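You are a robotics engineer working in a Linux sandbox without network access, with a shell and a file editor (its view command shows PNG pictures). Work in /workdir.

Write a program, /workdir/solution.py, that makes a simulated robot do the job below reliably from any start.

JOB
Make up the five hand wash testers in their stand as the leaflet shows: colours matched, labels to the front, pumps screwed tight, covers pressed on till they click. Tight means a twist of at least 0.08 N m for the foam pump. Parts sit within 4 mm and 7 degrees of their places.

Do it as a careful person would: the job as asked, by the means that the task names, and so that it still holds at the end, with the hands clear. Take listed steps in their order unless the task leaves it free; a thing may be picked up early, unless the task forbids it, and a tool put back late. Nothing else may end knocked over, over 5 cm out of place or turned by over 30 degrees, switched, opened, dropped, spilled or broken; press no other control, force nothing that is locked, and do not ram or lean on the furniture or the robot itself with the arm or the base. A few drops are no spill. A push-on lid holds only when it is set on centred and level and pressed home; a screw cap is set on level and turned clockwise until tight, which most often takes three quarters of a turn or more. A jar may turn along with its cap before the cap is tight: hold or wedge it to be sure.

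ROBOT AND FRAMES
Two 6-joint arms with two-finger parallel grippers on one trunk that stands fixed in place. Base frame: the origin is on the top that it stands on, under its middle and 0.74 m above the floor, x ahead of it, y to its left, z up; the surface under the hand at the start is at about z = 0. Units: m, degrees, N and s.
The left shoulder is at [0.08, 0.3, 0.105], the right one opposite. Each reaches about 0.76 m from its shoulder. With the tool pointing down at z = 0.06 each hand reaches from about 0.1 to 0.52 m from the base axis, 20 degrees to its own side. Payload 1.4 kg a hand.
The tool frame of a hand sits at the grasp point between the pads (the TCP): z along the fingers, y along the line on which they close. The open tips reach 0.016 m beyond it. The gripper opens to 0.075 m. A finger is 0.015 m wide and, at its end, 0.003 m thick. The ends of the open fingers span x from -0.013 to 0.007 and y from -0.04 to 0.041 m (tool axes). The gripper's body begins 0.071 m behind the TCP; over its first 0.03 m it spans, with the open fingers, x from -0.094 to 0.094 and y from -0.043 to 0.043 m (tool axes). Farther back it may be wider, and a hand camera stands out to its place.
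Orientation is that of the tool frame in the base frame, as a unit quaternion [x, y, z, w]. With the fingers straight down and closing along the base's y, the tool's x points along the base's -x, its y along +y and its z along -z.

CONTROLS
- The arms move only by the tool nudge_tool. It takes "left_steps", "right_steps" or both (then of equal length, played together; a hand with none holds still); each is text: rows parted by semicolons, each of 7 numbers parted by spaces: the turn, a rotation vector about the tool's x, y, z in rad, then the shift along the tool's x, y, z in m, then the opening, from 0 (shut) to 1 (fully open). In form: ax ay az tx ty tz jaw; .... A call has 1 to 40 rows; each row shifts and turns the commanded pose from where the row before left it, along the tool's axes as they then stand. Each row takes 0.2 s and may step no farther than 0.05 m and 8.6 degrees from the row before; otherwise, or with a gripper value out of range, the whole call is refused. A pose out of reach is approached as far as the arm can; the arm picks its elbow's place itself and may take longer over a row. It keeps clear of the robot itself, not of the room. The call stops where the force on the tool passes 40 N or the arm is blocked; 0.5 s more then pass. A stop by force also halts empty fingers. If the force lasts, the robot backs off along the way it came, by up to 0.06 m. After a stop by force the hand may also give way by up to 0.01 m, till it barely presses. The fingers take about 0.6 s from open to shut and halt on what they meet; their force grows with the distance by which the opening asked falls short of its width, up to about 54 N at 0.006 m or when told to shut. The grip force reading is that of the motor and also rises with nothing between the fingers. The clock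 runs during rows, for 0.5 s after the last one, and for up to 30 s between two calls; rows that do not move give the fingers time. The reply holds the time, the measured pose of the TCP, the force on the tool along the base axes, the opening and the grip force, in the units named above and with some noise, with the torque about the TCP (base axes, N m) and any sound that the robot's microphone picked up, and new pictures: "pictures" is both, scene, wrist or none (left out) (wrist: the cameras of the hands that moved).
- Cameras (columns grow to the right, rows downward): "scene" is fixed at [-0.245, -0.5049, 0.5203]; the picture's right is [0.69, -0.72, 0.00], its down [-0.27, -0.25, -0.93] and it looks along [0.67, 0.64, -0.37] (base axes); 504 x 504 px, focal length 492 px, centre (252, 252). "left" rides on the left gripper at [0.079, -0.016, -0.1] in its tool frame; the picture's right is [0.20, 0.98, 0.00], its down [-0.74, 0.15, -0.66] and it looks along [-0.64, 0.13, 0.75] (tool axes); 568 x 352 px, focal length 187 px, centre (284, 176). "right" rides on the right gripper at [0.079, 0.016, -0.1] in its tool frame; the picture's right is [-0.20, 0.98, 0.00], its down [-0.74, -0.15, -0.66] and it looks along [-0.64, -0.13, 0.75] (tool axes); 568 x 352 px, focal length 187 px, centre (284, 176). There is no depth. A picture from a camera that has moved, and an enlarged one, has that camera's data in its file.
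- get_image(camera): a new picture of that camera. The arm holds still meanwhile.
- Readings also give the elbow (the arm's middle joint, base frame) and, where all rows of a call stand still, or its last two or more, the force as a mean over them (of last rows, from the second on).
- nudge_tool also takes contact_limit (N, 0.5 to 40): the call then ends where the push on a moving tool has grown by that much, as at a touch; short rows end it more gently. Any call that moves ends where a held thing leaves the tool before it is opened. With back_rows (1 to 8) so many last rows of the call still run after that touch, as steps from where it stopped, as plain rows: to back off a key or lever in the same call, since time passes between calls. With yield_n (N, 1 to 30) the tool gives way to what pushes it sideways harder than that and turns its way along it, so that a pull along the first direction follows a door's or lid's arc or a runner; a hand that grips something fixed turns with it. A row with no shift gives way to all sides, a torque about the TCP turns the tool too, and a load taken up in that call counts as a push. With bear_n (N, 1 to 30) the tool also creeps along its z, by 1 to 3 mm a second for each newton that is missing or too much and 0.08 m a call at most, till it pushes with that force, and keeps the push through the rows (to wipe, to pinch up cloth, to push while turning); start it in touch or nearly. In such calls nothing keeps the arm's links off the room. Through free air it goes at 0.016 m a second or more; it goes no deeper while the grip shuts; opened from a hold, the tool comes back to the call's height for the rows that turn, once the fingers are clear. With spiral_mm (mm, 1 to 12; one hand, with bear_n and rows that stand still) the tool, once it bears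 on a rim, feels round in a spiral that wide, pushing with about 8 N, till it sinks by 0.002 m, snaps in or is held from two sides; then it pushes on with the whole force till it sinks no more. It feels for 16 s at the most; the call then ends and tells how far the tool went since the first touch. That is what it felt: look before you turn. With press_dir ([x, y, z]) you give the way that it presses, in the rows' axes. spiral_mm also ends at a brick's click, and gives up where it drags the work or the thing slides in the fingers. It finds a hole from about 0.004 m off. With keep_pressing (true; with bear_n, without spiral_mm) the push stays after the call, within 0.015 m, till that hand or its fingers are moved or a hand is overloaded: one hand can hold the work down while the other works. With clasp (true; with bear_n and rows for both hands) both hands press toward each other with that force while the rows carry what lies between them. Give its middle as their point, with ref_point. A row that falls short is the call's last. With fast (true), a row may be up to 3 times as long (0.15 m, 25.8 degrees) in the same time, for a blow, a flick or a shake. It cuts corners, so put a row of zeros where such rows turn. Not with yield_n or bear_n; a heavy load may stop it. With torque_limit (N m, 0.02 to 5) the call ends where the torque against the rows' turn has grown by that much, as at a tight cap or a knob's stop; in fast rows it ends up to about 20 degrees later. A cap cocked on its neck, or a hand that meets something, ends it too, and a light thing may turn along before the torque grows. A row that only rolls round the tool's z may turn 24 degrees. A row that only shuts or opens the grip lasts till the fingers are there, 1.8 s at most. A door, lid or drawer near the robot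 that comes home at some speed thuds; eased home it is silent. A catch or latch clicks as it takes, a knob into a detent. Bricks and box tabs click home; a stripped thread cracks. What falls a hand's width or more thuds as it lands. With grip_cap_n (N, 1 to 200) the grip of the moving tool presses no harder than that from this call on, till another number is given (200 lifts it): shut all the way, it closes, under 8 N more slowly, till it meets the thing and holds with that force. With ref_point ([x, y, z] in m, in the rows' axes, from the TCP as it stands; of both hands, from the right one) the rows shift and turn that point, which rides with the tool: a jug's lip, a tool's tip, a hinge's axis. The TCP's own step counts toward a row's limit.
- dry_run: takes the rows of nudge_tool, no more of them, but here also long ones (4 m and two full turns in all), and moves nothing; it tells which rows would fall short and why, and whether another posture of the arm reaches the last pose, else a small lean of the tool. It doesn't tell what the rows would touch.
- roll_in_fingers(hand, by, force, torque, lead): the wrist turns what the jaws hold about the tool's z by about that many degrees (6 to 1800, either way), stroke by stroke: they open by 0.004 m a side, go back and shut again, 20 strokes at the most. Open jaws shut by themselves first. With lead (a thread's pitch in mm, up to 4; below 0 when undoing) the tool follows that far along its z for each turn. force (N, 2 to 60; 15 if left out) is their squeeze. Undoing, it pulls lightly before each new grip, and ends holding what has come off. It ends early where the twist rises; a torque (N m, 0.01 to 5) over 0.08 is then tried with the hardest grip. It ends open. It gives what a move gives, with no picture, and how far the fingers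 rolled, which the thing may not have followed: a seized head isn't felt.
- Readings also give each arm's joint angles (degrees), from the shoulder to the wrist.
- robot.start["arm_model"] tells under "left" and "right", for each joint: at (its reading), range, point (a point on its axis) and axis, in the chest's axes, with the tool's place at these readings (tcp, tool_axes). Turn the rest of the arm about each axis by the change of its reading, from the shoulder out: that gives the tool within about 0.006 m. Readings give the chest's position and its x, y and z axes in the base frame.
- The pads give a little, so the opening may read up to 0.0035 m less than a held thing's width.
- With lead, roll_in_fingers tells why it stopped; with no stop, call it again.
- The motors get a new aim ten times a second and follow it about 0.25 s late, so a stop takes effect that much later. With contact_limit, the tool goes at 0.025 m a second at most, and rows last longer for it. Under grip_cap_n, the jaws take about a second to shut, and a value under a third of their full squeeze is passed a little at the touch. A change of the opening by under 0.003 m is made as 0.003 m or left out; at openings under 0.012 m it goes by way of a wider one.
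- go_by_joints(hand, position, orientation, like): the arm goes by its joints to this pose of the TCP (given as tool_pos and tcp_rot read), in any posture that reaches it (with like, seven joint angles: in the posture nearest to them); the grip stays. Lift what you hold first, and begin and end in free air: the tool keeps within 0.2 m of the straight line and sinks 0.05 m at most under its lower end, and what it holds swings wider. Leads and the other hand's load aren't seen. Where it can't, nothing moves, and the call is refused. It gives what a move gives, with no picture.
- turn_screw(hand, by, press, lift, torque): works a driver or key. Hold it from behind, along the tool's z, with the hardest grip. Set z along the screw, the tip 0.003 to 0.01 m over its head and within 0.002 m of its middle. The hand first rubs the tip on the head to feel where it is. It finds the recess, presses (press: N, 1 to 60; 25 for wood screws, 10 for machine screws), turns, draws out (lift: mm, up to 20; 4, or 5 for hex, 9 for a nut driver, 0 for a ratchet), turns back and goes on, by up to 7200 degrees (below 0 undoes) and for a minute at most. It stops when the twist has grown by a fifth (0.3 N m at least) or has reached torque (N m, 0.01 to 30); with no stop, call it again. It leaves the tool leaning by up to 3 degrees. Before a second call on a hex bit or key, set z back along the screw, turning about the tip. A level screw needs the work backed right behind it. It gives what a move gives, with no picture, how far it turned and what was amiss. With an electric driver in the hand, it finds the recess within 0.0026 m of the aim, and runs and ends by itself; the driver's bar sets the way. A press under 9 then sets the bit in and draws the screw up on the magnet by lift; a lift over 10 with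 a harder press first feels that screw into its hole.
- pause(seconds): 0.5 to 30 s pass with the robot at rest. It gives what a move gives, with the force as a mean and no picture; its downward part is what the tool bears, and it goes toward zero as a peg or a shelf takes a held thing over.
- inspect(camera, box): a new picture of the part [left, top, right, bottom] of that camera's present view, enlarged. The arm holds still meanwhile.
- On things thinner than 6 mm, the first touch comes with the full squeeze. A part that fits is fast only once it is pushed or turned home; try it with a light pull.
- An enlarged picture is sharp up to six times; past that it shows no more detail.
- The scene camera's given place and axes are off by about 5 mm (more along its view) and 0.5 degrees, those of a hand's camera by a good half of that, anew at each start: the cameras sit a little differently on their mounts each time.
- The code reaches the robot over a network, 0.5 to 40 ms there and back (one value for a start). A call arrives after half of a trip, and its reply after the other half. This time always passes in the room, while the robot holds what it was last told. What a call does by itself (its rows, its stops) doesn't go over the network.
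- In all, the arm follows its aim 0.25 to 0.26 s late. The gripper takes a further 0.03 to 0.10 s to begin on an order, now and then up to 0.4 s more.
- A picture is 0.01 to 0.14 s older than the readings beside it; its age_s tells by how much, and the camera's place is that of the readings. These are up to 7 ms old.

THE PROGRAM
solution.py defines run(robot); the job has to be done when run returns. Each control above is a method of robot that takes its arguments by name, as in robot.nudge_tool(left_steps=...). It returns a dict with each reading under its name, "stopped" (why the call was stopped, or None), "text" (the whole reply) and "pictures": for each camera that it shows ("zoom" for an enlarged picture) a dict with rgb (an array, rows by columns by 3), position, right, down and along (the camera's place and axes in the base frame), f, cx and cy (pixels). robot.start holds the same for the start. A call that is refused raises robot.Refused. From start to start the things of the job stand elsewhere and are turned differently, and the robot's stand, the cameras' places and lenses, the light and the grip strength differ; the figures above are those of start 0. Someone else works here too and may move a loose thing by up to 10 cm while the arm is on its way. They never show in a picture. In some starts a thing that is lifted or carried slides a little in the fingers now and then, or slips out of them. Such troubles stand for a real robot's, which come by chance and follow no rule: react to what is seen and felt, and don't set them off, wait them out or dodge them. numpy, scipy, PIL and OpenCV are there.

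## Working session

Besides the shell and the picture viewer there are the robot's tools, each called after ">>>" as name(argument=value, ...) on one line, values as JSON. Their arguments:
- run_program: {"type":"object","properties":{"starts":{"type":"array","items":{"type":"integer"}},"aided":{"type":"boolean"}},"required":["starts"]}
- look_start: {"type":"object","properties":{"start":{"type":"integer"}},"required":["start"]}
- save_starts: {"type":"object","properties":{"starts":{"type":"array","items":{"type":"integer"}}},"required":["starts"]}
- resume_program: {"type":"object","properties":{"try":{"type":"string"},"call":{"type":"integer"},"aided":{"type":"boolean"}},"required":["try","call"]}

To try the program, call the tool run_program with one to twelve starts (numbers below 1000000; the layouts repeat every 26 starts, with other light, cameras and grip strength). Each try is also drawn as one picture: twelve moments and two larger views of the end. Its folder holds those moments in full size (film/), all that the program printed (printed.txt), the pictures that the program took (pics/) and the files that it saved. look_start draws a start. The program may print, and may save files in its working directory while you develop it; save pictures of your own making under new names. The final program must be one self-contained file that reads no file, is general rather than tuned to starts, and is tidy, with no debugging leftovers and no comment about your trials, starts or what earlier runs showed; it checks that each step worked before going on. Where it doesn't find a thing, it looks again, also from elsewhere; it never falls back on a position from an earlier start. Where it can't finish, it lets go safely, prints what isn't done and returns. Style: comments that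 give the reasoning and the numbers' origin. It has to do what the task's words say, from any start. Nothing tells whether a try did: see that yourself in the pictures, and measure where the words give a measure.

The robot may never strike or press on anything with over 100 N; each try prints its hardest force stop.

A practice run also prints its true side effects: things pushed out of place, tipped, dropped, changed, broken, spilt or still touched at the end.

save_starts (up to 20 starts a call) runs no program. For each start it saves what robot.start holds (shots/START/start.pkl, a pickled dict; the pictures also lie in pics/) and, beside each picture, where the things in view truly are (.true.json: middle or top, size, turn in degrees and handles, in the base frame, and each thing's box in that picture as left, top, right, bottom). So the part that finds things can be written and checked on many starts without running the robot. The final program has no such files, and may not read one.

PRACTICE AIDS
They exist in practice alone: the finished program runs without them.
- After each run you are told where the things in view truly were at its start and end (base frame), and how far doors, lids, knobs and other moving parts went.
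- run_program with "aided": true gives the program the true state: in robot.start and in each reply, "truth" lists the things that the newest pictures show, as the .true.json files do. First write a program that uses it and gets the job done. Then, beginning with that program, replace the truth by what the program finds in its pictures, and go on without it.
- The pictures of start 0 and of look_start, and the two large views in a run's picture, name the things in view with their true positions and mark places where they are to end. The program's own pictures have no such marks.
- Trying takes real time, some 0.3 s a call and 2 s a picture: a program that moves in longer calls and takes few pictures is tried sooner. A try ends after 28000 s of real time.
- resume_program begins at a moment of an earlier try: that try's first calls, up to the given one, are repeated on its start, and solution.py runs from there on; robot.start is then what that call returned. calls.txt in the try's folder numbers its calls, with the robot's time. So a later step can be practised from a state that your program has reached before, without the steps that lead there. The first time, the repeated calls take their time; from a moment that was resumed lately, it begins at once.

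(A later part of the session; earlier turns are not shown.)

```bash
cd /workdir && cat src/60_arm.py src/70_search.py
```

```text
# ---------------------------------------------------------------- an arm

# Measured on the arms, shoulder to wrist: the joints' springs (N m / rad), how far friction leaves each
# short of its aim, and the play between its motor, which is read, and its link.
STIFFNESS = np.array([80.0, 80.0, 80.0, 10.0, 10.0, 10.0])
DEADBAND = np.array([0.4, 0.68, 0.62, 0.66, 0.55, 0.5]) * DEG
PLAY = np.array([0.15, 0.05, 0.04, 0.04, 0.12, 0.09]) * DEG
# How far the readings are off for good, and how far that wanders with the posture.
OFFSET = np.array([0.8, 0.8, 0.8, 3.5, 3.5, 3.5]) * DEG
SLACK = np.array([0.1, 0.1, 0.1, 0.18, 0.18, 0.18]) * DEG
ROW_SHIFT, ROW_TURN = 0.033, 7.2 * DEG    # a row may take 0.05 m and 8.6 degrees; the rest is for the lead


class Stopped(Trouble):
    """The robot ended a move early."""


class Arm:
    """One arm. The poses it is given and tells are true ones, as far as the filter knows them.

    Its state in the filter: six joint offsets, six slacks that fade as it moves, and a shift.
    """

    def __init__(self, robot, side, belief, lens_frame):
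        self.robot, self.side, self.belief = robot, side, belief
        self.chain = Chain(robot.start["arm_model"][side], np.array(robot.start["chest position"]))
        self.state, self.q, self.play = np.zeros(15), self.chain.at.copy(), np.zeros(6)
        self.sag = np.zeros(6)
        self.opening, self.held, self.sounds = FULL_OPENING, None, ""
        belief.admit(self, np.r_[OFFSET, SLACK, [3 * MM] * 3])
        self.fingers = [Thing(finger_shape(s), parent=self) for s in (1, -1)]
        self.limbs = [self.limb(k) for k in (1, 2, 3)]
        self.read(robot.start)
        self.aim, self.aim_known = self.q, False
        self.lens = belief.admit(Thing(LENS, inverse(self.frame) @ lens_frame, self), [2.5 * MM] * 3 + [0.3 * DEG] * 3)
        self.body = self.fingers + self.limbs + [self.lens, Thing(HAND, np.eye(4), self)]

    def limb(self, k):
        """The link after joint k as a rod, 45 mm in radius."""
        a, b = self.chain.points[k:k + 2]
        limb = Thing(Shape([turned(None, (-40, 45), (size(b - a) / MM + 40, 45))]))
        across = np.cross(UP, unit(b - a))
        limb.link, limb.home = k, pose(a, rot(unit(across) * math.acos(unit(b - a)[2])))
        return limb

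    # ---- where it is

    def adjust(self, state, step):
        self.state = state + step
        self.offsets = self.state[:6] + self.state[6:12]
        self.angles = self.q + self.offsets - PLAY * self.play
        # Whatever the offsets, the hand starts within millimetres of where it is read.
        at_start = self.chain.forward(self.chain.at + self.state[:6])[:3, 3]
        self.shift = self.state[12:] + self.chain.home[:3, 3] - at_start
        self.frame, self.rates = shifted(self.chain.forward(self.angles), self.shift), None

    def motion(self, n):
        if self.rates is None:
            screws = self.chain.screws(self.angles, -self.shift)
            at_start = self.chain.screws(self.chain.at + self.state[:6], self.chain.home[:3, 3])
            self.rates = np.hstack([screws - np.eye(6, 3) @ at_start[:3], screws, np.eye(6, 3)])
        M = np.zeros((6, n))
        M[:, self.slot] = self.rates
        return M

    def read(self, reply):
        self.reply = reply
        # The angles come rounded to 0.1 degrees; the pose, good to 0.1 mm, sharpens them.
        q = np.radians(self.reading("joint angles"))[REAL_JOINTS]
        told = pose(self.reading("tool_pos"), from_quaternion(self.reading("tcp_rot")))
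        weight = 1 / np.array([0.1 * MM] * 3 + [0.06 * DEG] * 3)
        J = self.chain.screws(q, told[:3, 3]) * weight[:, None]
        q += np.linalg.solve(J.T @ J + np.eye(6) / (0.04 * DEG) ** 2, J.T @ (weight * gap(self.chain.forward(q), told)))
        turn, self.q = q - self.q, q
        self.play = np.clip(self.play + turn / (0.25 * DEG), -1, 1)
        keep = 0.98 * np.exp(-np.abs(turn).sum() / (40 * DEG) - np.minimum(np.abs(turn) / (3 * DEG), 0.1))
        slack, P = np.arange(6, 12) + self.slot.start, self.belief.P
        P[slack, :] *= keep[:, None]
        P[:, slack] *= keep
        P[slack, slack] += SLACK ** 2 * (1 - keep ** 2)
        P[slack - 6, slack - 6] += (SLACK / 4) ** 2 * (1 - keep ** 2)
        self.adjust(self.state * np.r_[np.ones(6), keep, np.ones(3)], 0)
        self.width = self.reading("width")
        for finger, side in zip(self.fingers, (1, -1)):
            finger.state = pose((0, side * self.width / 2, 0))
        links = self.chain.links(self.angles)
        for limb in self.limbs:
            limb.state = shifted(links[limb.link] @ limb.home, self.shift)

    def reading(self, name):
        return self.reply[f"{self.side}_{name}"]

    def solve(self, T):
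        """The readings at which the hand truly has these poses."""
        return self.chain.solve(shifted(T, -self.shift)) - self.offsets

    def forward(self, q):
        return shifted(self.chain.forward(q + self.offsets), self.shift)

    def balls(self, q, opening):
        """Balls that fill hand and forearm, for an array of readings and openings: (poses, balls, 4)."""
        hand = np.tile(HAND_BALLS[:, :4], (len(q), 1, 1))
        hand[..., 1] += HAND_BALLS[:, 4] * np.reshape(opening, (-1, 1)) / 2
        hand[:, -1, :3] += self.lens.state[:3, 3]
        links = shifted(self.chain.links(q + self.offsets), self.shift)
        p = self.chain.points
        arm = [carried(links[:, k], np.r_[point, 0.045][None])
               for k, point in ((2, p[2]), (2, (p[2] + p[3]) / 2), (2, p[3]), (3, p[4]))]
        return np.concatenate([carried(links[:, 5] @ self.chain.home, hand)] + arm, 1)

    # ---- how it moves

    def send(self, aims, **options):
        """Plays one row for each set of joint aims, or several where one would be too long."""
        path = [self.aim]
        for aim in aims:
            step = gap(*self.chain.forward(np.array([path[-1], aim])))
            path.extend(np.linspace(path[-1], aim, 2 + int(max(size(step[:3]) / 0.047, size(step[3:]) / (8.3 * DEG))))[1:])
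        for first in range(0, len(path) - 1, 40):
            stretch = np.array(path[first:first + 41])
            poses = self.chain.forward(stretch)
            rows = "; ".join(" ".join(f"{v:.6f}" for v in (*rotvec(D[:3, :3]), *D[:3, 3], self.opening / FULL_OPENING))
                             for D in np.linalg.inv(poses[:-1]) @ poses[1:])
            self.read(self.robot.nudge_tool(**{f"{self.side}_steps": rows}, pictures="none", **options))
            self.aim, stopped = stretch[-1], self.reply["stopped"]
            self.sounds += "".join(line for line in self.reply["text"].splitlines() if line.startswith("heard"))
            if stopped:
                self.aim, self.aim_known = self.q, False
                raise Stopped(f"the {self.side} arm stopped: {stopped}")
            if self.held and self.empty:
                raise Trouble(f"the {self.held.name} has slipped out")

    @property
    def empty(self):
        """Whether the fingers are nearer together than any part is wide where it can be held."""
        return self.width < 14 * MM

    def learn_aim(self):
        """Rows count from the last aim, which is not told. A move by joints to where it is sets it."""
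        if not self.aim_known:
            here, T = self.q, self.chain.forward(self.q)
            try:
                self.read(self.robot.go_by_joints(hand=self.side, position=T[:3, 3].tolist(),
                                                  orientation=to_quaternion(T[:3, :3]).tolist()))
                self.aim, self.aim_known = here, True
            except self.robot.Refused:
                self.aim = here

    def rows(self, path, pace):
        """A path through joint readings, cut into rows of even speed."""
        fine = np.vstack([np.linspace(a, b, 8, endpoint=False) for a, b in zip(path, path[1:])] + [path[-1]])
        poses = self.chain.forward(fine)
        shift = np.linalg.norm(np.diff(poses[:, :3, 3], axis=0), axis=1) / ROW_SHIFT
        turn = np.linalg.norm(np.diff(poses[:, :3, :3], axis=0), axis=(1, 2)) / math.sqrt(2) / ROW_TURN
        run = np.r_[0, np.cumsum(np.maximum(shift, turn))] / pace
        marks = np.linspace(0, run[-1], math.ceil(run[-1] + 1e-6) + 1)
        return np.array([np.interp(marks, run, joint) for joint in fine.T]).T

    def follow(self, path, pace=1.0, free=True, **options):
        """Runs along joint readings, each aim leading by the joint's deadband, and rests without strain.

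        What the joints then miss by in free air is partly the arm's weight, and is allowed for next time.
        """
        if self.chain.room(np.array(path)).min() < min(self.chain.room(self.q), 0) - 1 * DEG:
            raise Trouble(f"a pose is out of the {self.side} arm's reach")
        self.learn_aim()
        rows = self.rows(np.vstack([self.q, path]), pace)
        aims = rows[1:] + np.clip(np.diff(rows, axis=0) / (0.1 * DEG), -1, 1) * DEADBAND
        aims = np.vstack([aims, aims[-1], aims[-1], rows[-1]]) + self.sag
        self.send(np.clip(aims, self.chain.low, self.chain.high), **options)
        if free:
            ran = np.abs(rows[-1] - rows[max(len(rows) - 4, 0)]) > 0.3 * DEG
            self.sag = np.clip(self.sag + 0.3 * ran * (rows[-1] - self.q), -1.5 * DEG, 1.5 * DEG)

    def line(self, goal, pace=1.0, free=True):
        """Goes straight to a pose."""
        step = gap(self.frame, goal)
        shares = np.linspace(0, 1, 2 + int(size(step[:3]) / (10 * MM) + size(step[3:]) / (4 * DEG)))[1:]
        path = self.solve(np.array([moved(self.frame, step * share) for share in shares]))
        # A motor has to cross its play before the link follows.
        way = np.clip((path[-1] + self.offsets - self.angles) / (0.1 * DEG), -1, 1)
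        self.follow(path + PLAY * np.where(np.abs(way) == 1, way, self.play), pace, free)

    def eased(self, T, room=3 * DEG):
        """The readings for a pose, leant outward as little as the wrist's range demands; None if that fails."""
        outward = unit((T[:3, 3] - self.chain.points[0]) * (1, 1, 0))
        q = self.solve(np.array([moved(T, np.r_[0, 0, 0, np.cross(outward, UP) * a * DEG]) for a in range(0, 61, 2)]))
        q[:, 5] = np.clip(q[:, 5], self.chain.low[5] + room, self.chain.high[5] - room)
        good = self.chain.room(q) > 0.99 * room
        return q[good.argmax()] if good.any() else None

    def retreat(self, step, pace=0.5):
        """Shifts the hand out of a tight spot, as far and as straight as the arm allows."""
        path = [self.eased(shifted(self.frame, step * share), 0.5 * DEG) for share in np.linspace(0, 1, 7)[1:]]
        self.follow([self.q] + [q for q in path if q is not None], pace, free=False)

    def back_off(self, distance):
        self.retreat(-distance * self.frame[:3, 2])

    def settle(self, goal, tolerance, point=(0, 0, 0)):
        """Corrects until a point (tool frame) is within the tolerance of where the goal puts it."""
        for _ in range(5):
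            miss = size(place(goal, point) - place(self.frame, point)) + 0.02 * size(gap(self.frame, goal)[3:])
            if miss < tolerance:
                break
            self.line(goal)

    def jaws(self, opening, force=None):
        """Opens or shuts at rest; the fingers need about a second."""
        self.opening = opening
        self.send(np.tile(self.aim, (5, 1)), **({"grip_cap_n": force} if force else {}))
# ---------------------------------------------------------------- finding things

CELL = 6 * MM
GRID = np.stack(np.meshgrid(np.arange(0.02, 0.74, CELL), np.arange(-0.5, 0.62, CELL), [0.0]), -1)
TOP = GRID.reshape(-1, 3)    # spots all over the work top
COMPASS = ring(0, 1000, n=3)[:, :2]


def paint_of(thing):
    return thing.colour or "wood"


def look_up(image, pixels):
    """The image's values at the pixels; not a number outside it."""
    x, y = np.round(pixels).astype(int).T
    inside = (x >= 0) & (y >= 0) & (x < image.shape[1]) & (y < image.shape[0])
    return np.where(inside, image[y * inside, x * inside], np.nan).T


def unexplained(picture, look, known):
    """Where the picture shows a paint that none of the known things accounts for."""
    share = picture.share(look).copy()
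    for thing in known:
        if paint_of(thing) == look:
            for solid in thing.shape.solids:
                pixels, depth = picture.project(place(thing.frame, solid.coarse))
                if depth.min() > 0.015:
                    hull = cv2.convexHull(np.round(pixels).astype(np.int32))
                    cv2.fillConvexPoly(share, hull, 0)
                    cv2.polylines(share, [hull], True, 0, 3)
    return share


def outline_score(picture, share, shape, frames, tolerance):
    """For each frame: along how much of the painted outline there is paint just inside and none outside."""
    corners = np.vstack([s.coarse for s in shape.solids if s.look in ("own", "wood")])
    corners = corners[ConvexHull(corners).vertices]
    pixels, depth = picture.project(corners @ frames[:, :3, :3].transpose(0, 2, 1) + frames[:, None, :3, 3])
    ends = np.take_along_axis(pixels, (pixels @ COMPASS.T).argmax(1)[..., None], 1)
    sides = np.roll(ends, -1, 1) - ends
    length = np.linalg.norm(sides, axis=2) + 1e-6
    out = sides[..., ::-1] * (1, -1) / length[..., None]
    out *= np.maximum(tolerance * picture.f / np.maximum(depth.mean(1), 0.03), 2)[:, None, None]
    score = 0
    for part in (1 / 6, 1 / 2, 5 / 6):
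        middle = np.clip(ends + part * sides, -1e4, 1e4)
        score = score + np.nan_to_num(look_up(share, middle - out) * (1 - look_up(share, middle + out))) / 3
    return (score * length).sum(1) / length.sum(1) * (depth.min(1) > 0.015)


def guesses(thing, postures, pictures, known, tolerance, count=3):
    """The likeliest places on the top for a thing in one of the postures (frames over the origin)."""
    shares = [unexplained(picture, paint_of(thing), known) for picture in pictures]
    painted = next(s for s in thing.shape.solids if s.look in ("own", "wood"))
    heart = TOP + place(postures[0], painted.centre)[2] * UP
    votes = 0
    for picture, share in zip(pictures, shares):
        pixels, depth = picture.project(heart)
        # Closing the gaps keeps labels and holes from outvoting the paint round them.
        filled = cv2.morphologyEx(cv2.blur(share, (3, 3)), cv2.MORPH_CLOSE, np.ones((15, 15)))
        votes = votes + np.nan_to_num(look_up(filled, np.clip(pixels, -1e4, 1e4))) * (depth > 0.015)
    cells = np.argsort(-votes)[:min(1500, 16000 // len(postures))]
    cells = TOP[cells[votes[cells] > 0.5]]
    if not len(cells):
        return []
    centred = shifted(postures, -(postures @ np.r_[painted.centre, 1])[:, :3] * (1, 1, 0))
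    frames = shifted(np.broadcast_to(centred, (len(cells),) + centred.shape), cells[:, None]).reshape(-1, 4, 4)
    score = sum(outline_score(p, share, thing.shape, frames, tolerance) ** 2 for p, share in zip(pictures, shares))
    best = []
    while len(best) < count and score.max() > 0.1:
        best.append(frames[score.argmax()])
        alike = np.abs((frames[:, :3, :3] * best[-1][:3, :3]).sum(1)).min(1) > 0.85
        score[alike & (np.linalg.norm(frames[:, :3, 3] - best[-1][:3, 3], axis=1) < 0.02)] = 0
    return best


def pocket_row(picture):
    """The likeliest place for the stand: five dark holes in a row, each with wood all round it."""
    light = np.log(picture.rgb.mean(2) + 6)

    def around(image, radius):
        """The image's mean on a circle about each spot, level with the stand's top."""
        pixels, depth = picture.project(TOP + ring(STAND_TOP / MM, radius, n=3)[:, None])
        return look_up(image, np.clip(pixels, -1e4, 1e4)).mean(0) * (depth.min(0) > 0.015)

    # A circle of 31 mm runs between a pocket's corners (29 mm) and the stand's sides (35 mm).
    holes = around(picture.share("wood"), 31) * np.clip(around(light, 31) - around(light, 8), 0, 0.6)
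    holes = np.nan_to_num(holes).reshape(GRID.shape[:2])
    # Widened peaks still line up when the camera is some degrees off.
    holes = holes + cv2.dilate(holes, np.ones((3, 3)))
    best = (-1, None)
    for yaw in np.arange(0, 180, 3) * DEG:
        cells = np.outer(list(POCKET_X.values()), (math.sin(yaw), math.cos(yaw))) / CELL
        score = sum(np.roll(holes, cell, (0, 1)) for cell in np.round(cells).astype(int))
        best = max(best, (score.max(), standing(*TOP[score.argmax()], yaw)), key=FIRST)
    return best[1]


def coarse_correction(belief, picture, things):
    """A first guess for a camera that may be degrees off: the best of many draws from the belief."""
    n = len(belief.P)
    values, vectors = np.linalg.eigh(belief.P)
    draws = np.random.default_rng(0).normal(size=(4000, n)) * np.sqrt(np.maximum(values, 0)) @ vectors.T
    lens, score = picture.follow_camera(n), 0
    for thing in things:
        twists = draws @ (thing.motion(n) - lens).T
        frames = np.tile(thing.frame, (len(draws), 1, 1))
        frames[:, :3] += np.cross(twists[:, 3:, None], thing.frame[None, :3], axis=1)
        frames[:, :3, 3] += twists[:, :3]
        score = score + outline_score(picture, picture.share(paint_of(thing)), thing.shape, frames, 8 * MM) * thing.shape.radius
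    return draws[np.argmax(score)]
```

```bash
cd /workdir && cat src/75_world.py
```

```text
# ---------------------------------------------------------------- the work top as seen

TURN_ABOUT = standing(0, 0, 0, math.pi)


def patch(xs, y, zs):
    return np.array([(x, y, z) for x in xs for z in zs]) * MM


class World:
    """The robot, the things of the job, and all looking at them."""

    def __init__(self, robot):
        self.robot, self.belief = robot, Belief()
        first = robot.start["pictures"]
        self.balance = {name: grey_balance(data["rgb"]) for name, data in first.items()}
        self.whole = {name: Picture(data, None, 1) for name, data in first.items()}
        lenses = {name: picture.frame for name, picture in self.whole.items()}
        self.camera = self.belief.admit(Thing(None, lenses["scene"]), [5 * MM, 5 * MM, 8 * MM] + [0.5 * DEG] * 3)
        self.arms = [Arm(robot, side, self.belief, lenses[side]) for side in ("left", "right")]
        self.stand, self.rack = Thing(STAND, np.eye(4), name="stand"), Thing(RACK, np.eye(4), name="rack")
        self.stand.facing = 0.0
        self.bottles = [Part(BOTTLES, colour, self.stand) for colour in COLOURS]
        self.pumps = [Part(PUMPS, bottle.colour, bottle) for bottle in self.bottles]
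        self.covers = [Part(COVERS, pump.colour, pump) for pump in self.pumps]
        self.parts = self.bottles + self.covers + self.pumps
        self.things = [self.belief.admit(thing, np.zeros(6)) for thing in [self.stand, self.rack] + self.parts]

    def known(self, but=None):
        return [thing for thing in self.things if thing.found and thing is not but]

    def lay(self, thing, frame, shift_mm, turn_deg):
        """Takes a thing to rest by itself at about this place. Only a pump can rest at various slants."""
        self.belief.put(thing, frame)
        self.belief.doubt(thing, (shift_mm, shift_mm, 0.2), (0.15, 0.15, turn_deg))
        if thing.shape is PUMP:
            slant = (1, 1, 0) if thing.upright else (0, 7, 0)
            self.belief.doubt(thing, (0.5, 0.5, 0.5), slant, thing.frame @ pose(thing.kind.grip))
        thing.found = True

    def stack(self, part, height):
        """Takes a part to stand on its base, about this high over its seat. A loose pump can lean 10 degrees."""
        self.belief.put(part, shifted(part.goal, UP * height), part.base)
        lean = 5 if part.kind is PUMPS else 2
        self.belief.doubt(part, (0.6, 0.6, 3), (lean, lean, 0) if part.kind.round else (0.7, 0.7, 1.5))
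        part.found = True

    def lose(self, part):
        self.belief.attach(part, None)
        part.found = part.fast = False

    def allow_for_touches(self, wanted=None):
        """Any touch can shift the stand a little, and the part that a hand is after."""
        self.belief.doubt(self.stand, (0.4, 0.4, 0.01), (0.01, 0.01, 0.15))
        if wanted and wanted.parent is None:
            self.belief.doubt(wanted, (1, 1, 0.02), (0.02, 0.02, 1.5))

    # ---- pictures

    def shoot(self, arm=None, focus=None):
        """A picture from a hand or from the scene camera; with a focus, enlarged to just hold these points."""
        name, camera = (arm.side, arm.lens) if arm else ("scene", self.camera)
        if focus is None:
            data = self.robot.get_image(camera=name)["pictures"][name]
        else:
            whole = self.whole[name]
            whole.frame = camera.frame
            pixels = np.clip(whole.project(focus)[0], 0, whole.extent)
            half = whole.extent / 2 * np.clip(1.15 * (np.ptp(pixels, axis=0) / whole.extent).max(), 1 / 6, 0.9)
            middle = np.clip((pixels.max(0) + pixels.min(0)) / 2, half, whole.extent - half)
            box = np.round(np.r_[middle - half, middle + half]).astype(int).tolist()
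            data = self.robot.inspect(camera=name, box=box)["pictures"]["zoom"]
        return self.develop(data, name, camera)

    def develop(self, data, name, camera):
        picture = Picture(data, camera, self.balance[name])
        picture.frame, picture.replies = camera.frame, [arm.reply for arm in self.arms]
        picture.screens = [thing for arm in self.arms for thing in arm.body if thing is not camera]
        return picture

    def recall(self, picture):
        """Sets the arms, in the belief, as they stood for an earlier picture."""
        for arm, reply in zip(self.arms, picture.replies):
            if reply is not arm.reply:
                arm.read(reply)
        picture.frame = picture.camera.frame

    def fit(self, *pictures):
        """Corrects the belief by pictures of one moment and tells how well each thing's outline was met.

        If little fits, the first one's camera may be far off and is searched for; if that fails too,
        the pictures are not used.
        """
        things, saved = self.known(), self.belief.save()
        for search in (False, True):
            start = coarse_correction(self.belief, pictures[0], things) if search else None
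            support = self.belief.fit(pictures, things, things, start)
            if share_met(sum(support.values(), np.zeros(2))) > 0.3:
                for picture in pictures:
                    self.read_faces(picture)
                return support
            self.belief.restore(saved)
        for picture in pictures:
            picture.frame = picture.camera.frame
        return {thing: counts * (1, 0) for thing, counts in support.items()}

    def read_faces(self, picture):
        """Weighs up which side has the stand's tags and which side of each bottle has its label."""
        for thing in [self.stand] + self.bottles:
            if thing.found:
                for sign, frame in ((1, thing.frame), (-1, thing.frame @ TURN_ABOUT)):
                    thing.facing += sign * self.front_sign(picture, thing, frame)
                if thing.facing < 0:
                    self.turn_about(thing)

    def paint_at(self, picture, points, look, but):
        """The paint's share at those of the points that are in view."""
        pixels, depth = picture.project(points)
        free = picture.shows(pixels, depth) & ~hidden(picture.frame[:3, 3], points, self.known(but) + picture.screens)
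        return look_up(picture.share(look), pixels[free])

    def front_sign(self, picture, thing, frame):
        """Above 0 if the -y face, with the thing at frame, looks like a front; below 0 if it looks plain."""
        to_eye = picture.frame[:3, 3] - place(frame, thing.shape.middle + (0, thing.shape.low[1], 0))
        if unit(to_eye) @ frame[:3, 1] > -0.2:
            return 0.0

        def seen(points, look):
            return self.paint_at(picture, place(frame, points), look, but=thing)

        if thing is self.stand:
            tags = [patch(x / MM + np.arange(-20, 21, 8), -34.8, (11, 23)) for x in POCKET_X.values()]
            painted = sum(seen(tag, colour).sum() for tag, colour in zip(tags, COLOURS))
            return (painted - seen(np.vstack(tags), "wood").sum()) / 30
        # Paint above and below the label shows that nothing unknown hides the face.
        border, label = (seen(patch(range(-14, 15, 7), -15.7, zs), thing.colour) for zs in ((22, 68), (36, 44, 52, 60)))
        return (1 - 2 * label).sum() / 20 if len(border) >= 3 and border.mean() > 0.6 else 0.0

    def turn_about(self, thing):
        """Swaps a thing's front and back in the belief; its outline, and what rides on it, stay put."""
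        for rider in self.things:
            if rider.parent is thing:
                rider.state = TURN_ABOUT @ rider.state
        thing.state, thing.facing = thing.state @ TURN_ABOUT, -thing.facing
        signs = np.array([-1, -1, 1, -1, -1, 1])
        self.belief.P[thing.slot, :] *= signs[:, None]
        self.belief.P[:, thing.slot] *= signs

    # ---- searching

    def try_places(self, thing, frames, pictures, shift_mm=5, turn_deg=8):
        """Fits the thing from each of the frames. Returns the best share of its outline met, and where."""
        saved, was_found, best = self.belief.save(), thing.found, (0.0, None)
        for frame in frames:
            self.lay(thing, frame, shift_mm, turn_deg)
            share = share_met(self.belief.fit(pictures, [thing], self.known())[thing])
            best = max(best, (share, thing.frame), key=FIRST)
            self.belief.restore(saved)
        thing.found = was_found
        return best

    def best_place(self, part, pictures, every_way=True):
        """Searches the whole top for a part, the proper way up first."""
        best = (0.0, None)
        for k, rest in enumerate(part.kind.rests):
            if k == 0 or (every_way and best[0] < 0.7):
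                postures = yaws(rest, 15) if k else rest[None] if part.kind.round else yaws(rest, 20, 180)
                frames = guesses(part, postures, pictures, self.known(but=part), 5 * MM)
                best = max(best, self.try_places(part, frames, pictures), key=FIRST)
        return best

    def find(self, part, pictures, least, every_way=True):
        """Takes the best place for a part, if at least that share of its outline is met there."""
        share, frame = self.best_place(part, pictures, every_way)
        if share > least:
            self.lay(part, frame, 2.5, 4)
            part.facing = 0.0

    def find_on_base(self, part, pictures):
        """A part that was lost near its seat may well have fallen into it."""
        for height in part.kind.gates[-1, 0] * np.array([1, 0.4]):
            saved = self.belief.save()
            self.stack(part, height)
            if share_met(self.belief.fit(pictures, [part], self.known())[part]) > 0.45:
                part.facing = 0.0
                return
            self.belief.restore(saved)
            part.found = False

    def vacant(self, part, picture):
        """Whether the picture has a clear view of the part's place, and none of its paint is there."""
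        body = next(s for s in part.shape.solids if s.look == "own")
        points = place(part.frame, body.centre + 0.7 * (body.coarse - body.centre))
        paint = self.paint_at(picture, points, part.colour, but=part)
        return len(paint) > 0.7 * len(points) and paint.mean() < 0.15

    def follow_up(self, picture, support, wanted):
        """Looks anew for loose parts that are not where they were; more readily for the wanted one."""
        for part in self.parts:
            if part.found and part.parent is None:
                share = share_met(support[part], 5)
                gone = share < 0.3 and support[part][0] > 8 and self.vacant(part, picture)
                if gone or (part is wanted and share < 0.55):
                    still = [picture.still()]
                    better, frame = max(self.try_places(part, [part.frame], still, 5, 10), self.best_place(part, still),
                                        key=FIRST)
                    if better > max(0.45, share + 0.1):
                        self.lay(part, frame, 3, 5)
                        part.facing = 0.0
                        self.belief.fit([picture], [part], self.known())
                    elif gone or (share < 0.25 and support[part][0] > 10):
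                        part.found = False

    def find_stand(self, pictures):
        """Finds the stand in the picture that shows it best. That may be from a camera still degrees off."""
        saved, best = self.belief.save(), (0.0, None, None)
        for picture in pictures:
            self.recall(picture)
            before = self.belief.save()
            self.lay(self.stand, pocket_row(picture), 15, 5)
            counts = self.belief.fit([picture], [self.stand], self.known())[self.stand]
            best = max(best, (share_met(counts, 100), self.belief.save(), picture), key=FIRST)
            self.belief.restore(before)
        self.stand.found, self.stand.facing = best[0] > 0.4, 0.0
        if self.stand.found:
            self.recall(best[2])
        self.belief.restore(best[1] if self.stand.found else saved)

    def count_pockets(self, pictures):
        """A stand that is taken to be one pocket farther along also fits fairly well: tries both ways."""
        here = self.stand.frame
        frames = [here @ pose((k * POCKET_PITCH, 0, 0)) for k in (0, -1, 1)]
        frame = self.try_places(self.stand, frames, pictures, 2, 0.5)[1]
        if size(gap(here, frame)[:3]) > POCKET_PITCH / 2:
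            self.lay(self.stand, frame, 3, 1)
            self.stand.facing = 0.0

    def find_rack(self, pictures):
        """The rack lies along the pumps that hang in it; any of its five holes may be empty."""
        spots = np.array([p.frame[:3, 3] for p in self.pumps if p.found and p.upright and p.parent is None])
        if len(spots) >= 2:
            spots *= (1, 1, 0)
            along = np.linalg.svd(spots - spots.mean(0))[2][0]
            centres = [spots[0] + along * k * RACK_PITCH for k in range(-2, 3)]
            frames = [standing(*c, math.atan2(along[1], along[0])) for c in centres
                      if np.abs((spots - c) @ along).max() < 2.5 * RACK_PITCH]
            share, frame = self.try_places(self.rack, frames, pictures, 3, 1.5)
            if share > 0.25:
                self.lay(self.rack, frame, 2, 1)


def share_met(counts, discount=15):
    """The share of an outline that was met by edges; a short outline counts for less."""
    return counts[1] / (counts[0] + discount)
```

```bash
cd /workdir && cat src/80_plan.py src/85_survey.py
```

```text
# ---------------------------------------------------------------- planning

FAR = 0.03    # clearances over this make no difference
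HOVER, APPROACH, SPARE_OPENING = 18 * MM, 60 * MM, 15 * MM
SCREW_OPENING = 44 * MM
STOPOVER = 4.0    # what a new grip is worth; a finger that passes a thing by 4 mm costs about 1.3
Carry = namedtuple("Carry", "cost arm grasp width")
POLE = Thing(Shape([turned(None, (0, 55), (90, 55)), turned(None, (90, 40), (600, 40))]), np.eye(4))
ARM_BASE = Shape([block(None, (-45, 40), (-105, 105), (0, 22)), turned(None, (0, 52), (150, 52))])


def clearances(balls, things):
    """For each set of balls (sets, balls, 4): how near it comes to the top and to each thing."""
    points, radius = balls[..., :3].reshape(-1, 3), balls[..., 3].ravel()
    low, high = points.min(0) - radius.max() - FAR, points.max(0) + radius.max() + FAR
    columns = [(points[:, 2] - radius).reshape(len(balls), -1).min(1)]
    for thing in things:
        least, middle = np.full(len(points), FAR), place(thing.frame, thing.shape.middle)
        if size(middle - np.clip(middle, low, high)) < thing.shape.radius:
            local = place(inverse(thing.frame), points)
            near = np.flatnonzero(np.maximum(thing.shape.low - local, local - thing.shape.high).max(1) < FAR + radius)
            for solid in thing.shape.solids:
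                least[near] = np.minimum(least[near], solid.distance(local[near]) - radius[near])
        columns.append(least.reshape(len(balls), -1).min(1))
    return np.minimum(np.array(columns).T, FAR)


def crowding(clearance, wanted):
    return ((np.maximum(wanted - clearance, 0) / wanted) ** 2).sum(-1)


class Planner:
    """Chooses arms, grasps and ways that are in reach and keep clear of things."""

    def __init__(self, world):
        self.world = world
        self.fixed = [POLE] + [Thing(ARM_BASE, pose(arm.chain.points[0] * (1, 1, 0))) for arm in world.arms]
        self.surroundings = []

    def fence_in(self):
        """Presumes a wall, the leaflet and other goods just beyond the things of the job.

        They are not searched for, so the hand keeps out of these spaces as far as the job lets it.
        """
        world = self.world
        spots = np.array([thing.frame[:3, 3] for thing in world.known()]) / MM
        wall = max(spots[:, 1].max() + 50, 420)
        self.surroundings = [Thing(Shape([block(None, (-300, 900), (wall, wall + 200), (0, 900))]), np.eye(4))]
        if world.rack.found:
            corners = place(world.rack.frame, RACK.corners) / MM
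            foot, right = corners[:, 0].max() + 15, corners[:, 1].min() - 15
            left = min([wall] + [y - 35 for x, y, _ in spots if x > foot and y > 200])
            foot = max([foot] + [x + 20 for x, y, _ in spots if right < y < left])
            board = Shape([block(None, (0, 200), (-700, left), (0, 450))])
            self.surroundings += [Thing(board, pose((foot * MM, 0, 0), rot((0, 25 * DEG, 0)))),
                                  Thing(Shape([block(None, (270, 700), (-700, right), (0, 85))]), np.eye(4)),
                                  Thing(Shape([block(None, (150, 700), (-700, -470), (0, 450))]), np.eye(4))]

    def obstacles(self, but):
        return [thing for thing in self.world.known() if thing not in but] + self.fixed

    def rise(self, part, frame):
        """How far a part at this frame has to go straight up to be free of what it sits in."""
        heights = np.arange(0, 0.12, 2 * MM)
        column = np.c_[frame[:3, 3] + heights[:, None] * UP, 0 * heights][:, None]
        inside = clearances(column, self.obstacles([part]))[:, 1:].min(1) < 0
        return heights[inside].max(initial=0) + HOVER

    def rate(self, arm, tools, opening, but, rise=0.0):
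        """The cost of working at each tool pose, with the way in and the way up; infinite if it can't be done."""
        shape, tools = tools.shape[:-2], tools.reshape(-1, 4, 4)
        cost, opening = np.full(len(tools), np.inf), np.broadcast_to(opening, shape).ravel()
        # Things rest on level ground, so the pads close about level, and from above.
        chosen = np.flatnonzero((np.abs(tools[:, 2, 1]) < 0.13) & (tools[:, 2, 2] < -0.25))
        tools = tools[chosen]
        q = arm.solve(np.array([tools, backed(tools, APPROACH / 3), backed(tools, APPROACH), shifted(tools, UP * rise)]))
        room = arm.chain.room(q).min(0, initial=np.inf)
        reached = room > 2.5 * DEG
        if reached.any():
            chosen, tilt = chosen[reached], np.arccos(-tools[reached, 2, 2].clip(-1, 1))
            balls = np.concatenate([arm.balls(each[reached], opening[chosen]) for each in q], 1)
            hard, soft = clearances(balls, self.obstacles(but)), clearances(balls, self.surroundings)[:, 1:]
            cost[chosen] = (np.where(hard.min(1) > 0.5 * MM, 3 * crowding(hard, 12 * MM), np.inf) + crowding(soft, 12 * MM)
                            + crowding(room[reached, None], 12 * DEG) + (tilt / (45 * DEG)) ** 2)
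        return cost.reshape(shape)

    def rate_grasps(self, arm, part, frames, grasps, widths):
        """Costs by frame, spin and grasp, of holding the part at each of the frames."""
        spun = frames[:, None] @ part.kind.spins
        opening = np.minimum(widths + SPARE_OPENING, FULL_OPENING)
        return self.rate(arm, spun[:, :, None] @ grasps, opening, [part], self.rise(part, frames[0]))

    def stopovers(self, part):
        """Frames at which a part can be put down on free spots, to take a new grip."""
        spots = TOP[::7][(TOP[::7, 0] > 0.12) & (TOP[::7, 0] < 0.42) & (np.abs(TOP[::7, 1]) < 0.36)]
        balls = np.c_[spots + UP * 0.02, np.full(len(spots), 0.06)][:, None]
        crowd = crowding(clearances(balls, self.obstacles([part]) + self.surroundings)[:, 1:], FAR)
        chosen = []
        # One spot well within each arm's reach, and one within both arms'.
        for middle in ((0.28, 0.25), (0.28, -0.25), (0.2, 0)):
            chosen.append(spots[np.argmin(crowd + 5 * np.linalg.norm(spots[:, :2] - middle, axis=1))])
        postures = [rest[None] if part.kind.round and lean_of(rest) < 0.1 else yaws(rest, 30) for rest in part.kind.stops]
        return np.concatenate([shifted(np.concatenate(postures), spot) for spot in chosen])

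    def costs(self, part, frames):
        """By frame, arm, spin and grasp: the cost of holding the part there."""
        kind = part.kind
        return np.stack([self.rate_grasps(arm, part, frames, kind.grasps, kind.widths) for arm in self.world.arms], 1)

    def detours(self, part, at_goal):
        """Stopovers, the cost of each grasp at each of them, and the cost of getting on from there."""
        frames = self.stopovers(part)
        there = self.costs(part, frames).min(2)
        onward = at_goal
        for _ in range(2):
            to_go = STOPOVER + (there + onward).min((1, 2))
            onward = np.minimum(at_goal, (there + to_go[:, None, None]).min(0))
        return frames, to_go, onward

    def carry(self, part):
        """The best way to take hold of a part so as to bring it to its goal, by stopovers if need be."""
        taking, onward = self.costs(part, part.frame[None])[0], self.costs(part, part.goal[None])[0].min(1)
        if (taking + onward[:, None]).min() > STOPOVER:
            onward = self.detours(part, onward)[2]
        cost = taking + onward[:, None]
        a, s, g = np.unravel_index(cost.argmin(), cost.shape)
        return Carry(cost.min(), self.world.arms[a], part.kind.spins[s] @ part.kind.grasps[g], part.kind.widths[g])

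    def destination(self, arm, onward=True):
        """Where to take the held part as it really lies in the hand: whether to its goal, and the frame there.

        The place that it came from is the last resort, and the first if it is not to go onward.
        """
        part, grasp = arm.held, inverse(arm.held.state)[None]

        def rate(frames):
            return self.rate_grasps(arm, part, frames, grasp, arm.width)[..., 0]

        ends, cost = part.goal[None], rate(part.goal[None]) + (0 if onward else np.inf)
        if cost.min() > STOPOVER:
            frames, to_go, _ = self.detours(part, self.costs(part, part.goal[None])[0].min(1))
            ends = np.concatenate([ends, [part.origin], frames])
            cost = np.concatenate([cost, rate(ends[1:2]) + 50 * onward, rate(frames) + np.minimum(to_go, 100)[:, None]])
        if np.isinf(cost.min()):
            raise Trouble(f"the {part.name} can't be put down as it lies in the hand")
        end, s = np.unravel_index(cost.argmin(), cost.shape)
        return end == 0, ends[end] @ part.kind.spins[s]

    def sweep(self, pump):
        """The arm, and the hand's poses in the pump's frame, for the best long clockwise stroke."""
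        kind, best = pump.kind, (np.inf, None, None)
        grasps = kind.spins[:, None] @ kind.grasps
        for arm in self.world.arms:
            worst = cost = self.rate(arm, pump.goal @ grasps, SCREW_OPENING, [pump])
            for steps in range(1, 12):
                worst = np.maximum(worst, np.roll(cost, -steps, 0))
                s, g = np.unravel_index(worst.argmin(), worst.shape)
                stroke = grasps[(s + np.arange(steps, -1, -1)) % len(grasps), g]
                best = min(best, (worst.min() + 25 / steps, arm, stroke), key=FIRST)
        if best[1] is None:
            raise Trouble(f"no hand can turn the {pump.name}")
        return best[1:]

    def push(self, cover, shunned):
        """The arm, and the hand's pose in the cover's frame, that has the shut fingers on the middle of its top.

        Pressed off its middle, a cover tips and does not click; a tilted hand touches with a known corner.
        Poses near the shunned ones are avoided.
        """
        tips = np.array([tool_pose(COVER_TOP, 0, tilt * DEG) @ pose(-TIP_CORNERS[int(tilt > 0)]) for tilt in (-30, -20, -10, 10, 20, 30)])
        tips = (cover.kind.spins[:, None] @ tips).reshape(-1, 4, 4)
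        cost = np.array([self.rate(arm, cover.goal @ tips, 0.0, [cover]) for arm in self.world.arms])
        for pose_tried in shunned:
            cost += 2 * np.maximum(tips[:, :3, 0] @ pose_tried[:3, 0], 0)
        if np.isinf(cost.min()):
            raise Trouble(f"no hand can press the {cover.name}")
        a, k = np.unravel_index(cost.argmin(), cost.shape)
        return self.world.arms[a], tips[k]

    def hemmed_in(self, arm):
        return clearances(arm.balls(arm.q[None], arm.width), self.obstacles([])).min() < 15 * MM

    def route(self, arm, goal):
        """Readings that lead to the goal readings: straight, or over two raised corners."""
        ends = arm.forward(np.array([arm.q, goal]))
        ways = [[goal]]
        for height in (0.13, 0.17, 0.21, 0.25, 0.3):
            corners = [arm.eased(shifted(T, UP * max(height - T[2, 3], 0))) if height > T[2, 3] else q
                       for T, q in zip(ends, (arm.q, goal))]
            if all(corner is not None for corner in corners):
                ways.append(corners + [goal])
                # Drawn in toward the shoulder half way, the hand passes inside what stands far out.
                T = arm.forward(sum(corners) / 2)
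                inner = arm.eased(shifted(T, (arm.chain.points[0] - T[:3, 3]) * (0.25, 0.25, 0)))
                if inner is not None:
                    ways.append([corners[0], inner, corners[1], goal])
        other = next(a for a in self.world.arms if a is not arm)
        things = self.obstacles([arm.held]) + other.body
        best = (np.inf, None, None)
        for way in ways:
            q = arm.rows(np.array([arm.q] + way), 0.4)
            balls, lean = arm.balls(q, arm.width), 0
            if arm.held:
                frames = arm.forward(q) @ arm.held.state
                balls = np.concatenate([balls, carried(frames, np.c_[arm.held.shape.corners, 0 * arm.held.shape.corners[:, 0]])], 1)
                lean = np.arccos(np.clip(frames[:, 2, 2], -1, 1)).max() * (arm.held.kind is BOTTLES)
            hard, soft = clearances(balls, things), clearances(balls, self.surroundings)[:, 1:]
            # No way can be clearer than its own ends.
            deepest = (hard - np.minimum(np.minimum(hard[0], hard[-1]), 0)).min()
            cost = (3 * crowding(hard, 0.025).sum() + crowding(soft, 0.025).sum() / 2 + 0.1 * len(q)
                    + (lean / (20 * DEG)) ** 2 + 1e4 * max(-deepest, 0) / FAR)
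            best = min(best, (cost, deepest, way), key=FIRST)
        if best[1] < -3 * MM:
            raise Trouble(f"the {arm.side} arm has no clear way")
        return best[2]
# ---------------------------------------------------------------- looking round

# Left hand's x, y, z, heading and tilt; mirrored for the right. They lie above all the parts, see the whole
# top between them, and turn the wrist enough to tell its joints' offsets apart.
LOOKOUTS = [(0.24, 0.24, 0.23, 0, 0), (0.35, 0.27, 0.3, -120, -30), (0.3, 0.03, 0.28, 40, -30), (0.2, 0.03, 0.3, 0, -20)]
MORE_LOOKOUTS = [(0.38, 0.3, 0.22, 0, 20), (0.2, 0.3, 0.25, 90, -30), (0.36, 0.08, 0.24, -90, -10), (0.3, 0.2, 0.28, -150, -10)]
PARKED = (0.21, 0.30, 0.30, 0, 40)


def lookout(arm, x, y, z, heading, tilt):
    sign = 1 if arm.side == "left" else -1
    return arm.eased(tool_pose((x, sign * y, z), sign * heading * DEG, tilt * DEG))


class Surveyor:
    """Moves the arms about to find the things."""

    def __init__(self, robot):
        self.world = World(robot)
        self.planner = Planner(self.world)
        self.belief, self.arms = self.world.belief, self.world.arms

    def travel(self, arm, q):
        for other in self.arms:
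            if other is not arm:
                self.park(other)
        arm.follow(self.planner.route(arm, q))

    def park(self, arm):
        q = lookout(arm, *PARKED)
        if np.abs(q - arm.q).max() > 25 * DEG:
            arm.follow(self.planner.route(arm, q))

    def first_survey(self):
        world = self.world
        first = world.robot.start["pictures"]
        pictures = [world.develop(first["scene"], "scene", world.camera)]
        for arm in self.arms:
            # The fingers' outline tells where the camera sits on the hand.
            pictures.append(world.develop(first[arm.side], arm.side, arm.lens))
            self.belief.fit(pictures[-1:], arm.fingers, [])
        for arm in self.arms:
            arm.follow([arm.eased(shifted(arm.frame, (-0.02, 0, 0.09))), lookout(arm, *PARKED)])
        for arm in self.arms:
            for view in LOOKOUTS:
                self.travel(arm, lookout(arm, *view))
                pictures.append(world.shoot(arm))
        pictures.append(world.shoot())
        world.find_stand(pictures[:1] + pictures[3:])
        for arm, view in itertools.product(self.arms, MORE_LOOKOUTS):
            if not world.stand.found:
                self.travel(arm, lookout(arm, *view))
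                pictures.append(world.shoot(arm))
                world.find_stand(pictures[-1:])
        if not world.stand.found:
            raise Trouble("the stand is not to be seen")
        # What is plain to see comes first, so that a doubtful match can't take another part's paint.
        for least, every_way in ((0.6, False), (0.55, True), (0.4, True), (None, None)):
            stills = []
            for picture in pictures:
                world.recall(picture)
                world.fit(picture)
                stills.append(picture.still())
            world.count_pockets(stills)
            for part in world.parts:
                if least and not part.found:
                    world.find(part, stills, least, every_way)
            if least and not world.rack.found:
                world.find_rack(stills)
        self.planner.fence_in()
        return stills

    def look_round(self):
        """Looks from one place after another until no part is missing and each bottle's front is known."""
        world, stills = self.world, []

        def open_questions():
            return [part for part in world.parts if not part.given_up
                    and (not part.found or (part.kind is BOTTLES and part.facing < 1.5))]

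        if not open_questions():
            return
        near = open_questions()[0].frame[:3, 3]
        views = [(arm, lookout(arm, *view)) for view in LOOKOUTS + MORE_LOOKOUTS for arm in self.arms]
        views.sort(key=lambda view: (view[0].side == "left") != (near[1] > 0))
        for arm, q in [(None, None)] + [(arm, None) for arm in self.arms] + views:
            if q is not None:
                self.travel(arm, q)
            picture = world.shoot(arm)
            world.fit(picture)
            stills.append(picture.still())
            for part in open_questions():
                if not part.found and len(stills) > 2:
                    if part.moves:
                        world.find_on_base(part, stills)
                    if not part.found:
                        world.find(part, stills, 0.58 - 0.012 * len(stills))
                    if part.found:
                        for still in stills:
                            world.read_faces(still)
            if not open_questions():
                return
        for part in open_questions():
            part.given_up = True
```

```bash
cd /workdir && cat src/90_handle.py src/95_job.py
```

```text
# ---------------------------------------------------------------- taking and putting

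class Handler(Surveyor):
    """Carries parts about, and looks before and after each step."""

    def look(self, arm, wanted=None):
        """Corrects the belief by a hand's whole picture, which also shows whether things have been moved."""
        self.world.allow_for_touches(wanted)
        picture = self.world.shoot(arm)
        self.world.follow_up(picture, self.world.fit(picture), wanted)

    def examine(self, arm, part):
        """Corrects the belief by close views of a part, and tells how much of its outline they show.

        The hand's camera looks almost along the part and judges its height badly; the scene camera
        sees it from the side.
        """
        world, belief = self.world, self.belief
        world.allow_for_touches()
        frames = [part.frame] + [part.goal] * (size(gap(part.frame, part.goal)[:3]) < 0.1)
        focus = np.vstack([place(T, part.shape.corners) for T in frames])
        pictures = world.shoot(arm, focus), world.shoot(None, focus)
        if part is not arm.held:
            return share_met(world.fit(*pictures)[part])
        # A held part can slide along the pads and swing between them: it has, if that fits clearly better.
        saved, best = belief.save(), (-1, None)
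        for amount, discount in ((0.5, 1), (4, 0.85), (12, 0.75)):
            belief.doubt(part, np.array([1, 0.2, 1]) * amount, np.array([0.4, 1.6, 0.4]) * amount, arm.frame @ pose(PAD))
            best = max(best, (discount * share_met(world.fit(*pictures)[part]), belief.save()), key=FIRST)
            belief.restore(saved)
            if best[0] > (0.65 if amount < 1 else 0.35):
                break
        belief.restore(best[1])
        return best[0]

    def take(self, part, carry):
        arm, part.origin = carry.arm, part.frame
        arm.opening = min(carry.width + SPARE_OPENING, FULL_OPENING)
        self.travel(arm, arm.solve(backed(part.frame @ carry.grasp, APPROACH)))
        for distance in (APPROACH / 3, 0):
            self.look(arm, part)
            change = gap(part.origin @ carry.grasp, part.frame @ carry.grasp)
            if not part.found or size(change[:3]) > 6 * MM or size(change[3:]) > 8 * DEG:
                raise Trouble(f"the {part.name} is not as it was")
            arm.line(backed(part.frame @ carry.grasp, distance), 0.5)
        self.look(arm)
        arm.settle(part.frame @ carry.grasp, 1.5 * MM, PAD)
        rise = self.planner.rise(part, part.frame)
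        arm.jaws(0, part.kind.squeeze)
        if abs(arm.width - carry.width) > 4 * MM:
            part.found = False
            raise Trouble(f"the fingers did not close on the {part.name}")
        self.belief.attach(part, arm)
        arm.held, arm.sounds = part, ""
        self.belief.doubt(part, (0.7, 1.5, 0.3), (1, 1, 3), arm.frame @ pose(PAD))
        arm.retreat(UP * rise, 0.4)
        self.examine(arm, part)

    def hold_at(self, arm, frame, height):
        """The hand's pose that has the held part at a height over the frame."""
        return shifted(frame @ inverse(arm.held.state), UP * height)

    def deliver(self, arm, tries=4):
        """Takes the held part to its seat, or to a stopover on the way there; failing that, back."""
        part = arm.held
        for left in range(tries, -1, -1):
            home, frame = self.planner.destination(arm, onward=left > 0)
            spin, rise, in_hand = inverse(part.goal) @ frame, self.planner.rise(part, frame), part.state
            self.travel(arm, arm.solve(self.hold_at(arm, frame, rise)))
            self.look(arm)
            self.examine(arm, part)
            if left and self.has_slid(part, in_hand):
                continue
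            if not home:
                return self.put_down(arm, frame, rise)
            if all(self.pass_gate(arm, spin, *gate) for gate in part.kind.gates):
                part.fast = "snap" in arm.sounds
                self.let_go(arm, part.base)
                return self.measure(arm, part, min(part.state[2, 3] - part.seat[2, 3], part.kind.gates[-1, 0]))
            arm.retreat(UP * (rise - gap(part.goal, part.frame)[2]), 0.3)
            self.examine(arm, part)

    def has_slid(self, part, before):
        """Whether the part has moved so far in the hand that the plan for it no longer holds."""
        change = gap(before @ pose(part.kind.grip), part.state @ pose(part.kind.grip))
        return size(change[:3]) > 4 * MM or size(change[3:]) > 5 * DEG

    def put_down(self, arm, frame, rise):
        part = arm.held
        arm.settle(self.hold_at(arm, frame, rise), 2.5 * MM)
        arm.line(self.hold_at(arm, frame, 0), 0.3, free=False)
        self.let_go(arm, None)
        self.world.lay(part, frame, 2, 4)
        self.look(arm, part)

    def pass_gate(self, arm, spin, height, tolerance):
        """Lines the held part up at a height over its seat. False if it is caught higher up."""
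        part, in_hand = arm.held, arm.held.state
        for attempt in range(6):
            arm.line(self.hold_at(arm, part.goal @ spin, height), 0.25, free=height == part.kind.gates[0, 0])
            self.examine(arm, part)
            miss = gap(part.goal @ spin, part.frame)
            if miss[2] > height + 5 * MM or self.has_slid(part, in_hand):
                return False
            # The joints move in jerks of a millimetre or so: what is nearly good will do after some tries.
            if size(miss[:2]) + 0.02 * size(miss[3:]) < tolerance + attempt * 0.25 * MM:
                break
        return True

    def let_go(self, arm, parent):
        part, arm.held = arm.held, None
        self.belief.attach(part, parent)
        arm.jaws(min(arm.width + SPARE_OPENING, FULL_OPENING))
        arm.back_off(APPROACH)

    def measure(self, arm, part, guess):
        """How high a part stands over its seat. It counts as lost if it is not seen there."""
        self.world.stack(part, guess)
        if self.examine(arm, part) < 0.25:
            self.world.lose(part)
            raise Trouble(f"the {part.name} is not in its place")
        return gap(part.goal, part.frame)[2]
# ---------------------------------------------------------------- the job

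THREAD = 6 * MM    # how far a pump sinks from where its thread takes, in about two turns
TIGHT = 0.14    # N m: the 0.08 asked for, with a margin for the joints' friction


class Job(Handler):

    def screw(self, pump):
        """Turns the pump clockwise until it is down on the neck and has withstood two strokes in a row.

        The pads slip at 0.01 to 0.02 N m for each newton of squeeze, so 18 N tightens and spares the thread.
        """
        arm, sweep = self.planner.sweep(pump)
        height, squeeze, withstood = gap(pump.goal, pump.frame)[2], 12 + 6 * pump.fastenings, 0

        def poses():
            return shifted(pump.goal @ sweep, UP * np.clip(height, 0, THREAD))

        arm.opening = SCREW_OPENING
        self.travel(arm, arm.solve(backed(poses()[0], APPROACH)))
        self.look(arm)
        arm.line(poses()[0], 0.5)
        self.look(arm)
        for _ in range(4 + 80 // len(sweep)):
            withstood = withstood + 1 if self.stroke(arm, poses(), squeeze) else 0
            height = self.measure(arm, pump, height)
            if withstood == 2:
                pump.fast = height < THREAD / 2
                if pump.fast:
                    break
                # It binds while still high, so it is cocked: a stroke backward lets it drop level.
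                self.stroke(arm, poses()[::-1], squeeze + 6)
                withstood = 0
        arm.back_off(APPROACH)

    def stroke(self, arm, poses, squeeze):
        """Goes open to the first pose and shut through the rest. True if the twist stopped that."""
        path = arm.solve(poses)
        here = np.abs(path - arm.q).sum(1).argmin()
        if here:
            arm.follow(path[here - 1::-1])
        arm.settle(poses[0], 2 * MM, PAD)
        arm.jaws(0, squeeze)
        try:
            arm.follow(path[1:], free=False, torque_limit=TIGHT)
        except Stopped:
            pass
        withstood = "torque" in (arm.reply["stopped"] or "")
        arm.jaws(SCREW_OPENING)
        return withstood

    def press(self, cover):
        """Presses on the cover's top, harder step by step, until it is heard to click."""
        arm, tips = self.planner.push(cover, cover.pushes)
        cover.pushes.append(tips)
        corner = place(inverse(tips), COVER_TOP)

        def over(height):
            return shifted(cover.goal @ tips, UP * height)

        arm.opening, arm.sounds = 0.0, ""
        self.travel(arm, arm.solve(backed(over(0), APPROACH / 2)))
        self.look(arm)
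        arm.line(over(6 * MM), 0.4)
        self.examine(arm, cover)
        arm.settle(over(6 * MM), 1 * MM, corner)
        # Once the fingers rest on the top, friction keeps them in place. Each joint's aim is then set off
        # by as much as its spring needs for a force straight down; 38 N of that stays under the 40 N stop.
        arm.line(over(-2 * MM), 0.2, free=False)
        touch = arm.aim
        per_newton = -arm.chain.screws(arm.angles, place(arm.frame, corner) - arm.shift)[2] / STIFFNESS
        for force in (12, 20, 27, 33, 38):
            aim = touch + force * per_newton
            arm.send(np.vstack([np.linspace(arm.aim, aim, 6)[1:], aim]))
            if "snap" in arm.sounds:
                cover.fast = True
                break
        arm.send(np.linspace(arm.aim, touch, 6)[1:])
        arm.back_off(APPROACH / 2)
        self.measure(arm, cover, 0)

    def advance(self, parts):
        """Does the next step for one of the parts: fastens one that is on its base, or moves the easiest."""
        for part in parts:
            if part.placed:
                part.fastenings += 1
                return self.screw(part) if part.kind is PUMPS else self.press(part)
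        carries = {part: self.planner.carry(part) for part in parts}
        part = min(parts, key=lambda each: carries[each].cost + each.moves)
        if np.isinf(carries[part].cost):
            # Its place may have been misjudged, so it is searched for anew, but not for ever.
            part.moves += 4
            self.world.lose(part)
            raise Trouble(f"no hand can bring the {part.name} to its place")
        part.moves += 1
        self.take(part, carries[part])
        self.deliver(carries[part].arm)

    def recover(self, arm):
        """Gets a hand empty and into free air after a step has gone wrong."""
        if arm.held:
            part, arm.held = arm.held, None
            arm.jaws(0)
            if arm.empty:
                self.world.lose(part)
            else:
                arm.held = part
                arm.retreat(UP * self.planner.rise(part, part.frame), 0.4)
                self.examine(arm, part)
                self.deliver(arm, tries=0)
        if self.planner.hemmed_in(arm):
            arm.jaws(max(arm.opening, min(arm.width + SPARE_OPENING, FULL_OPENING)))
            arm.back_off(APPROACH)

    def done(self, part):
        return part.placed and (part.fast or part.kind is BOTTLES)

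    def work_through(self, parts):
        """Works until these parts are done or given up."""
        while True:
            self.look_round()
            waiting = [part for part in parts if part.found and not self.done(part)
                       and (part.fastenings < 4 if part.placed else part.moves < 8)
                       and (part.kind is BOTTLES or self.done(part.base))]
            if not waiting:
                return
            self.advance(waiting)

    def work(self):
        world = self.world
        for _ in range(30):
            try:
                for arm in self.arms:
                    self.recover(arm)
                for parts in (world.bottles, world.pumps, world.covers):
                    self.work_through(parts)
                return
            except (Trouble, world.robot.Refused) as trouble:
                print(trouble)

    def finish(self):
        """Lets go, takes the hands away and tells what is not done."""
        for arm in self.arms:
            try:
                if arm.held:
                    self.let_go(arm, None)
                self.park(arm)
            except (Trouble, self.world.robot.Refused) as trouble:
                print(trouble)
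        undone = [part.name for part in self.world.parts if not self.done(part)]
        print("Not done: " + ", ".join(undone) if undone else "All five testers are made up.")


def run(robot):
    job = Job(robot)
    try:
        job.first_survey()
        job.work()
    except (Trouble, robot.Refused) as trouble:
        print(trouble)
    job.finish()
```

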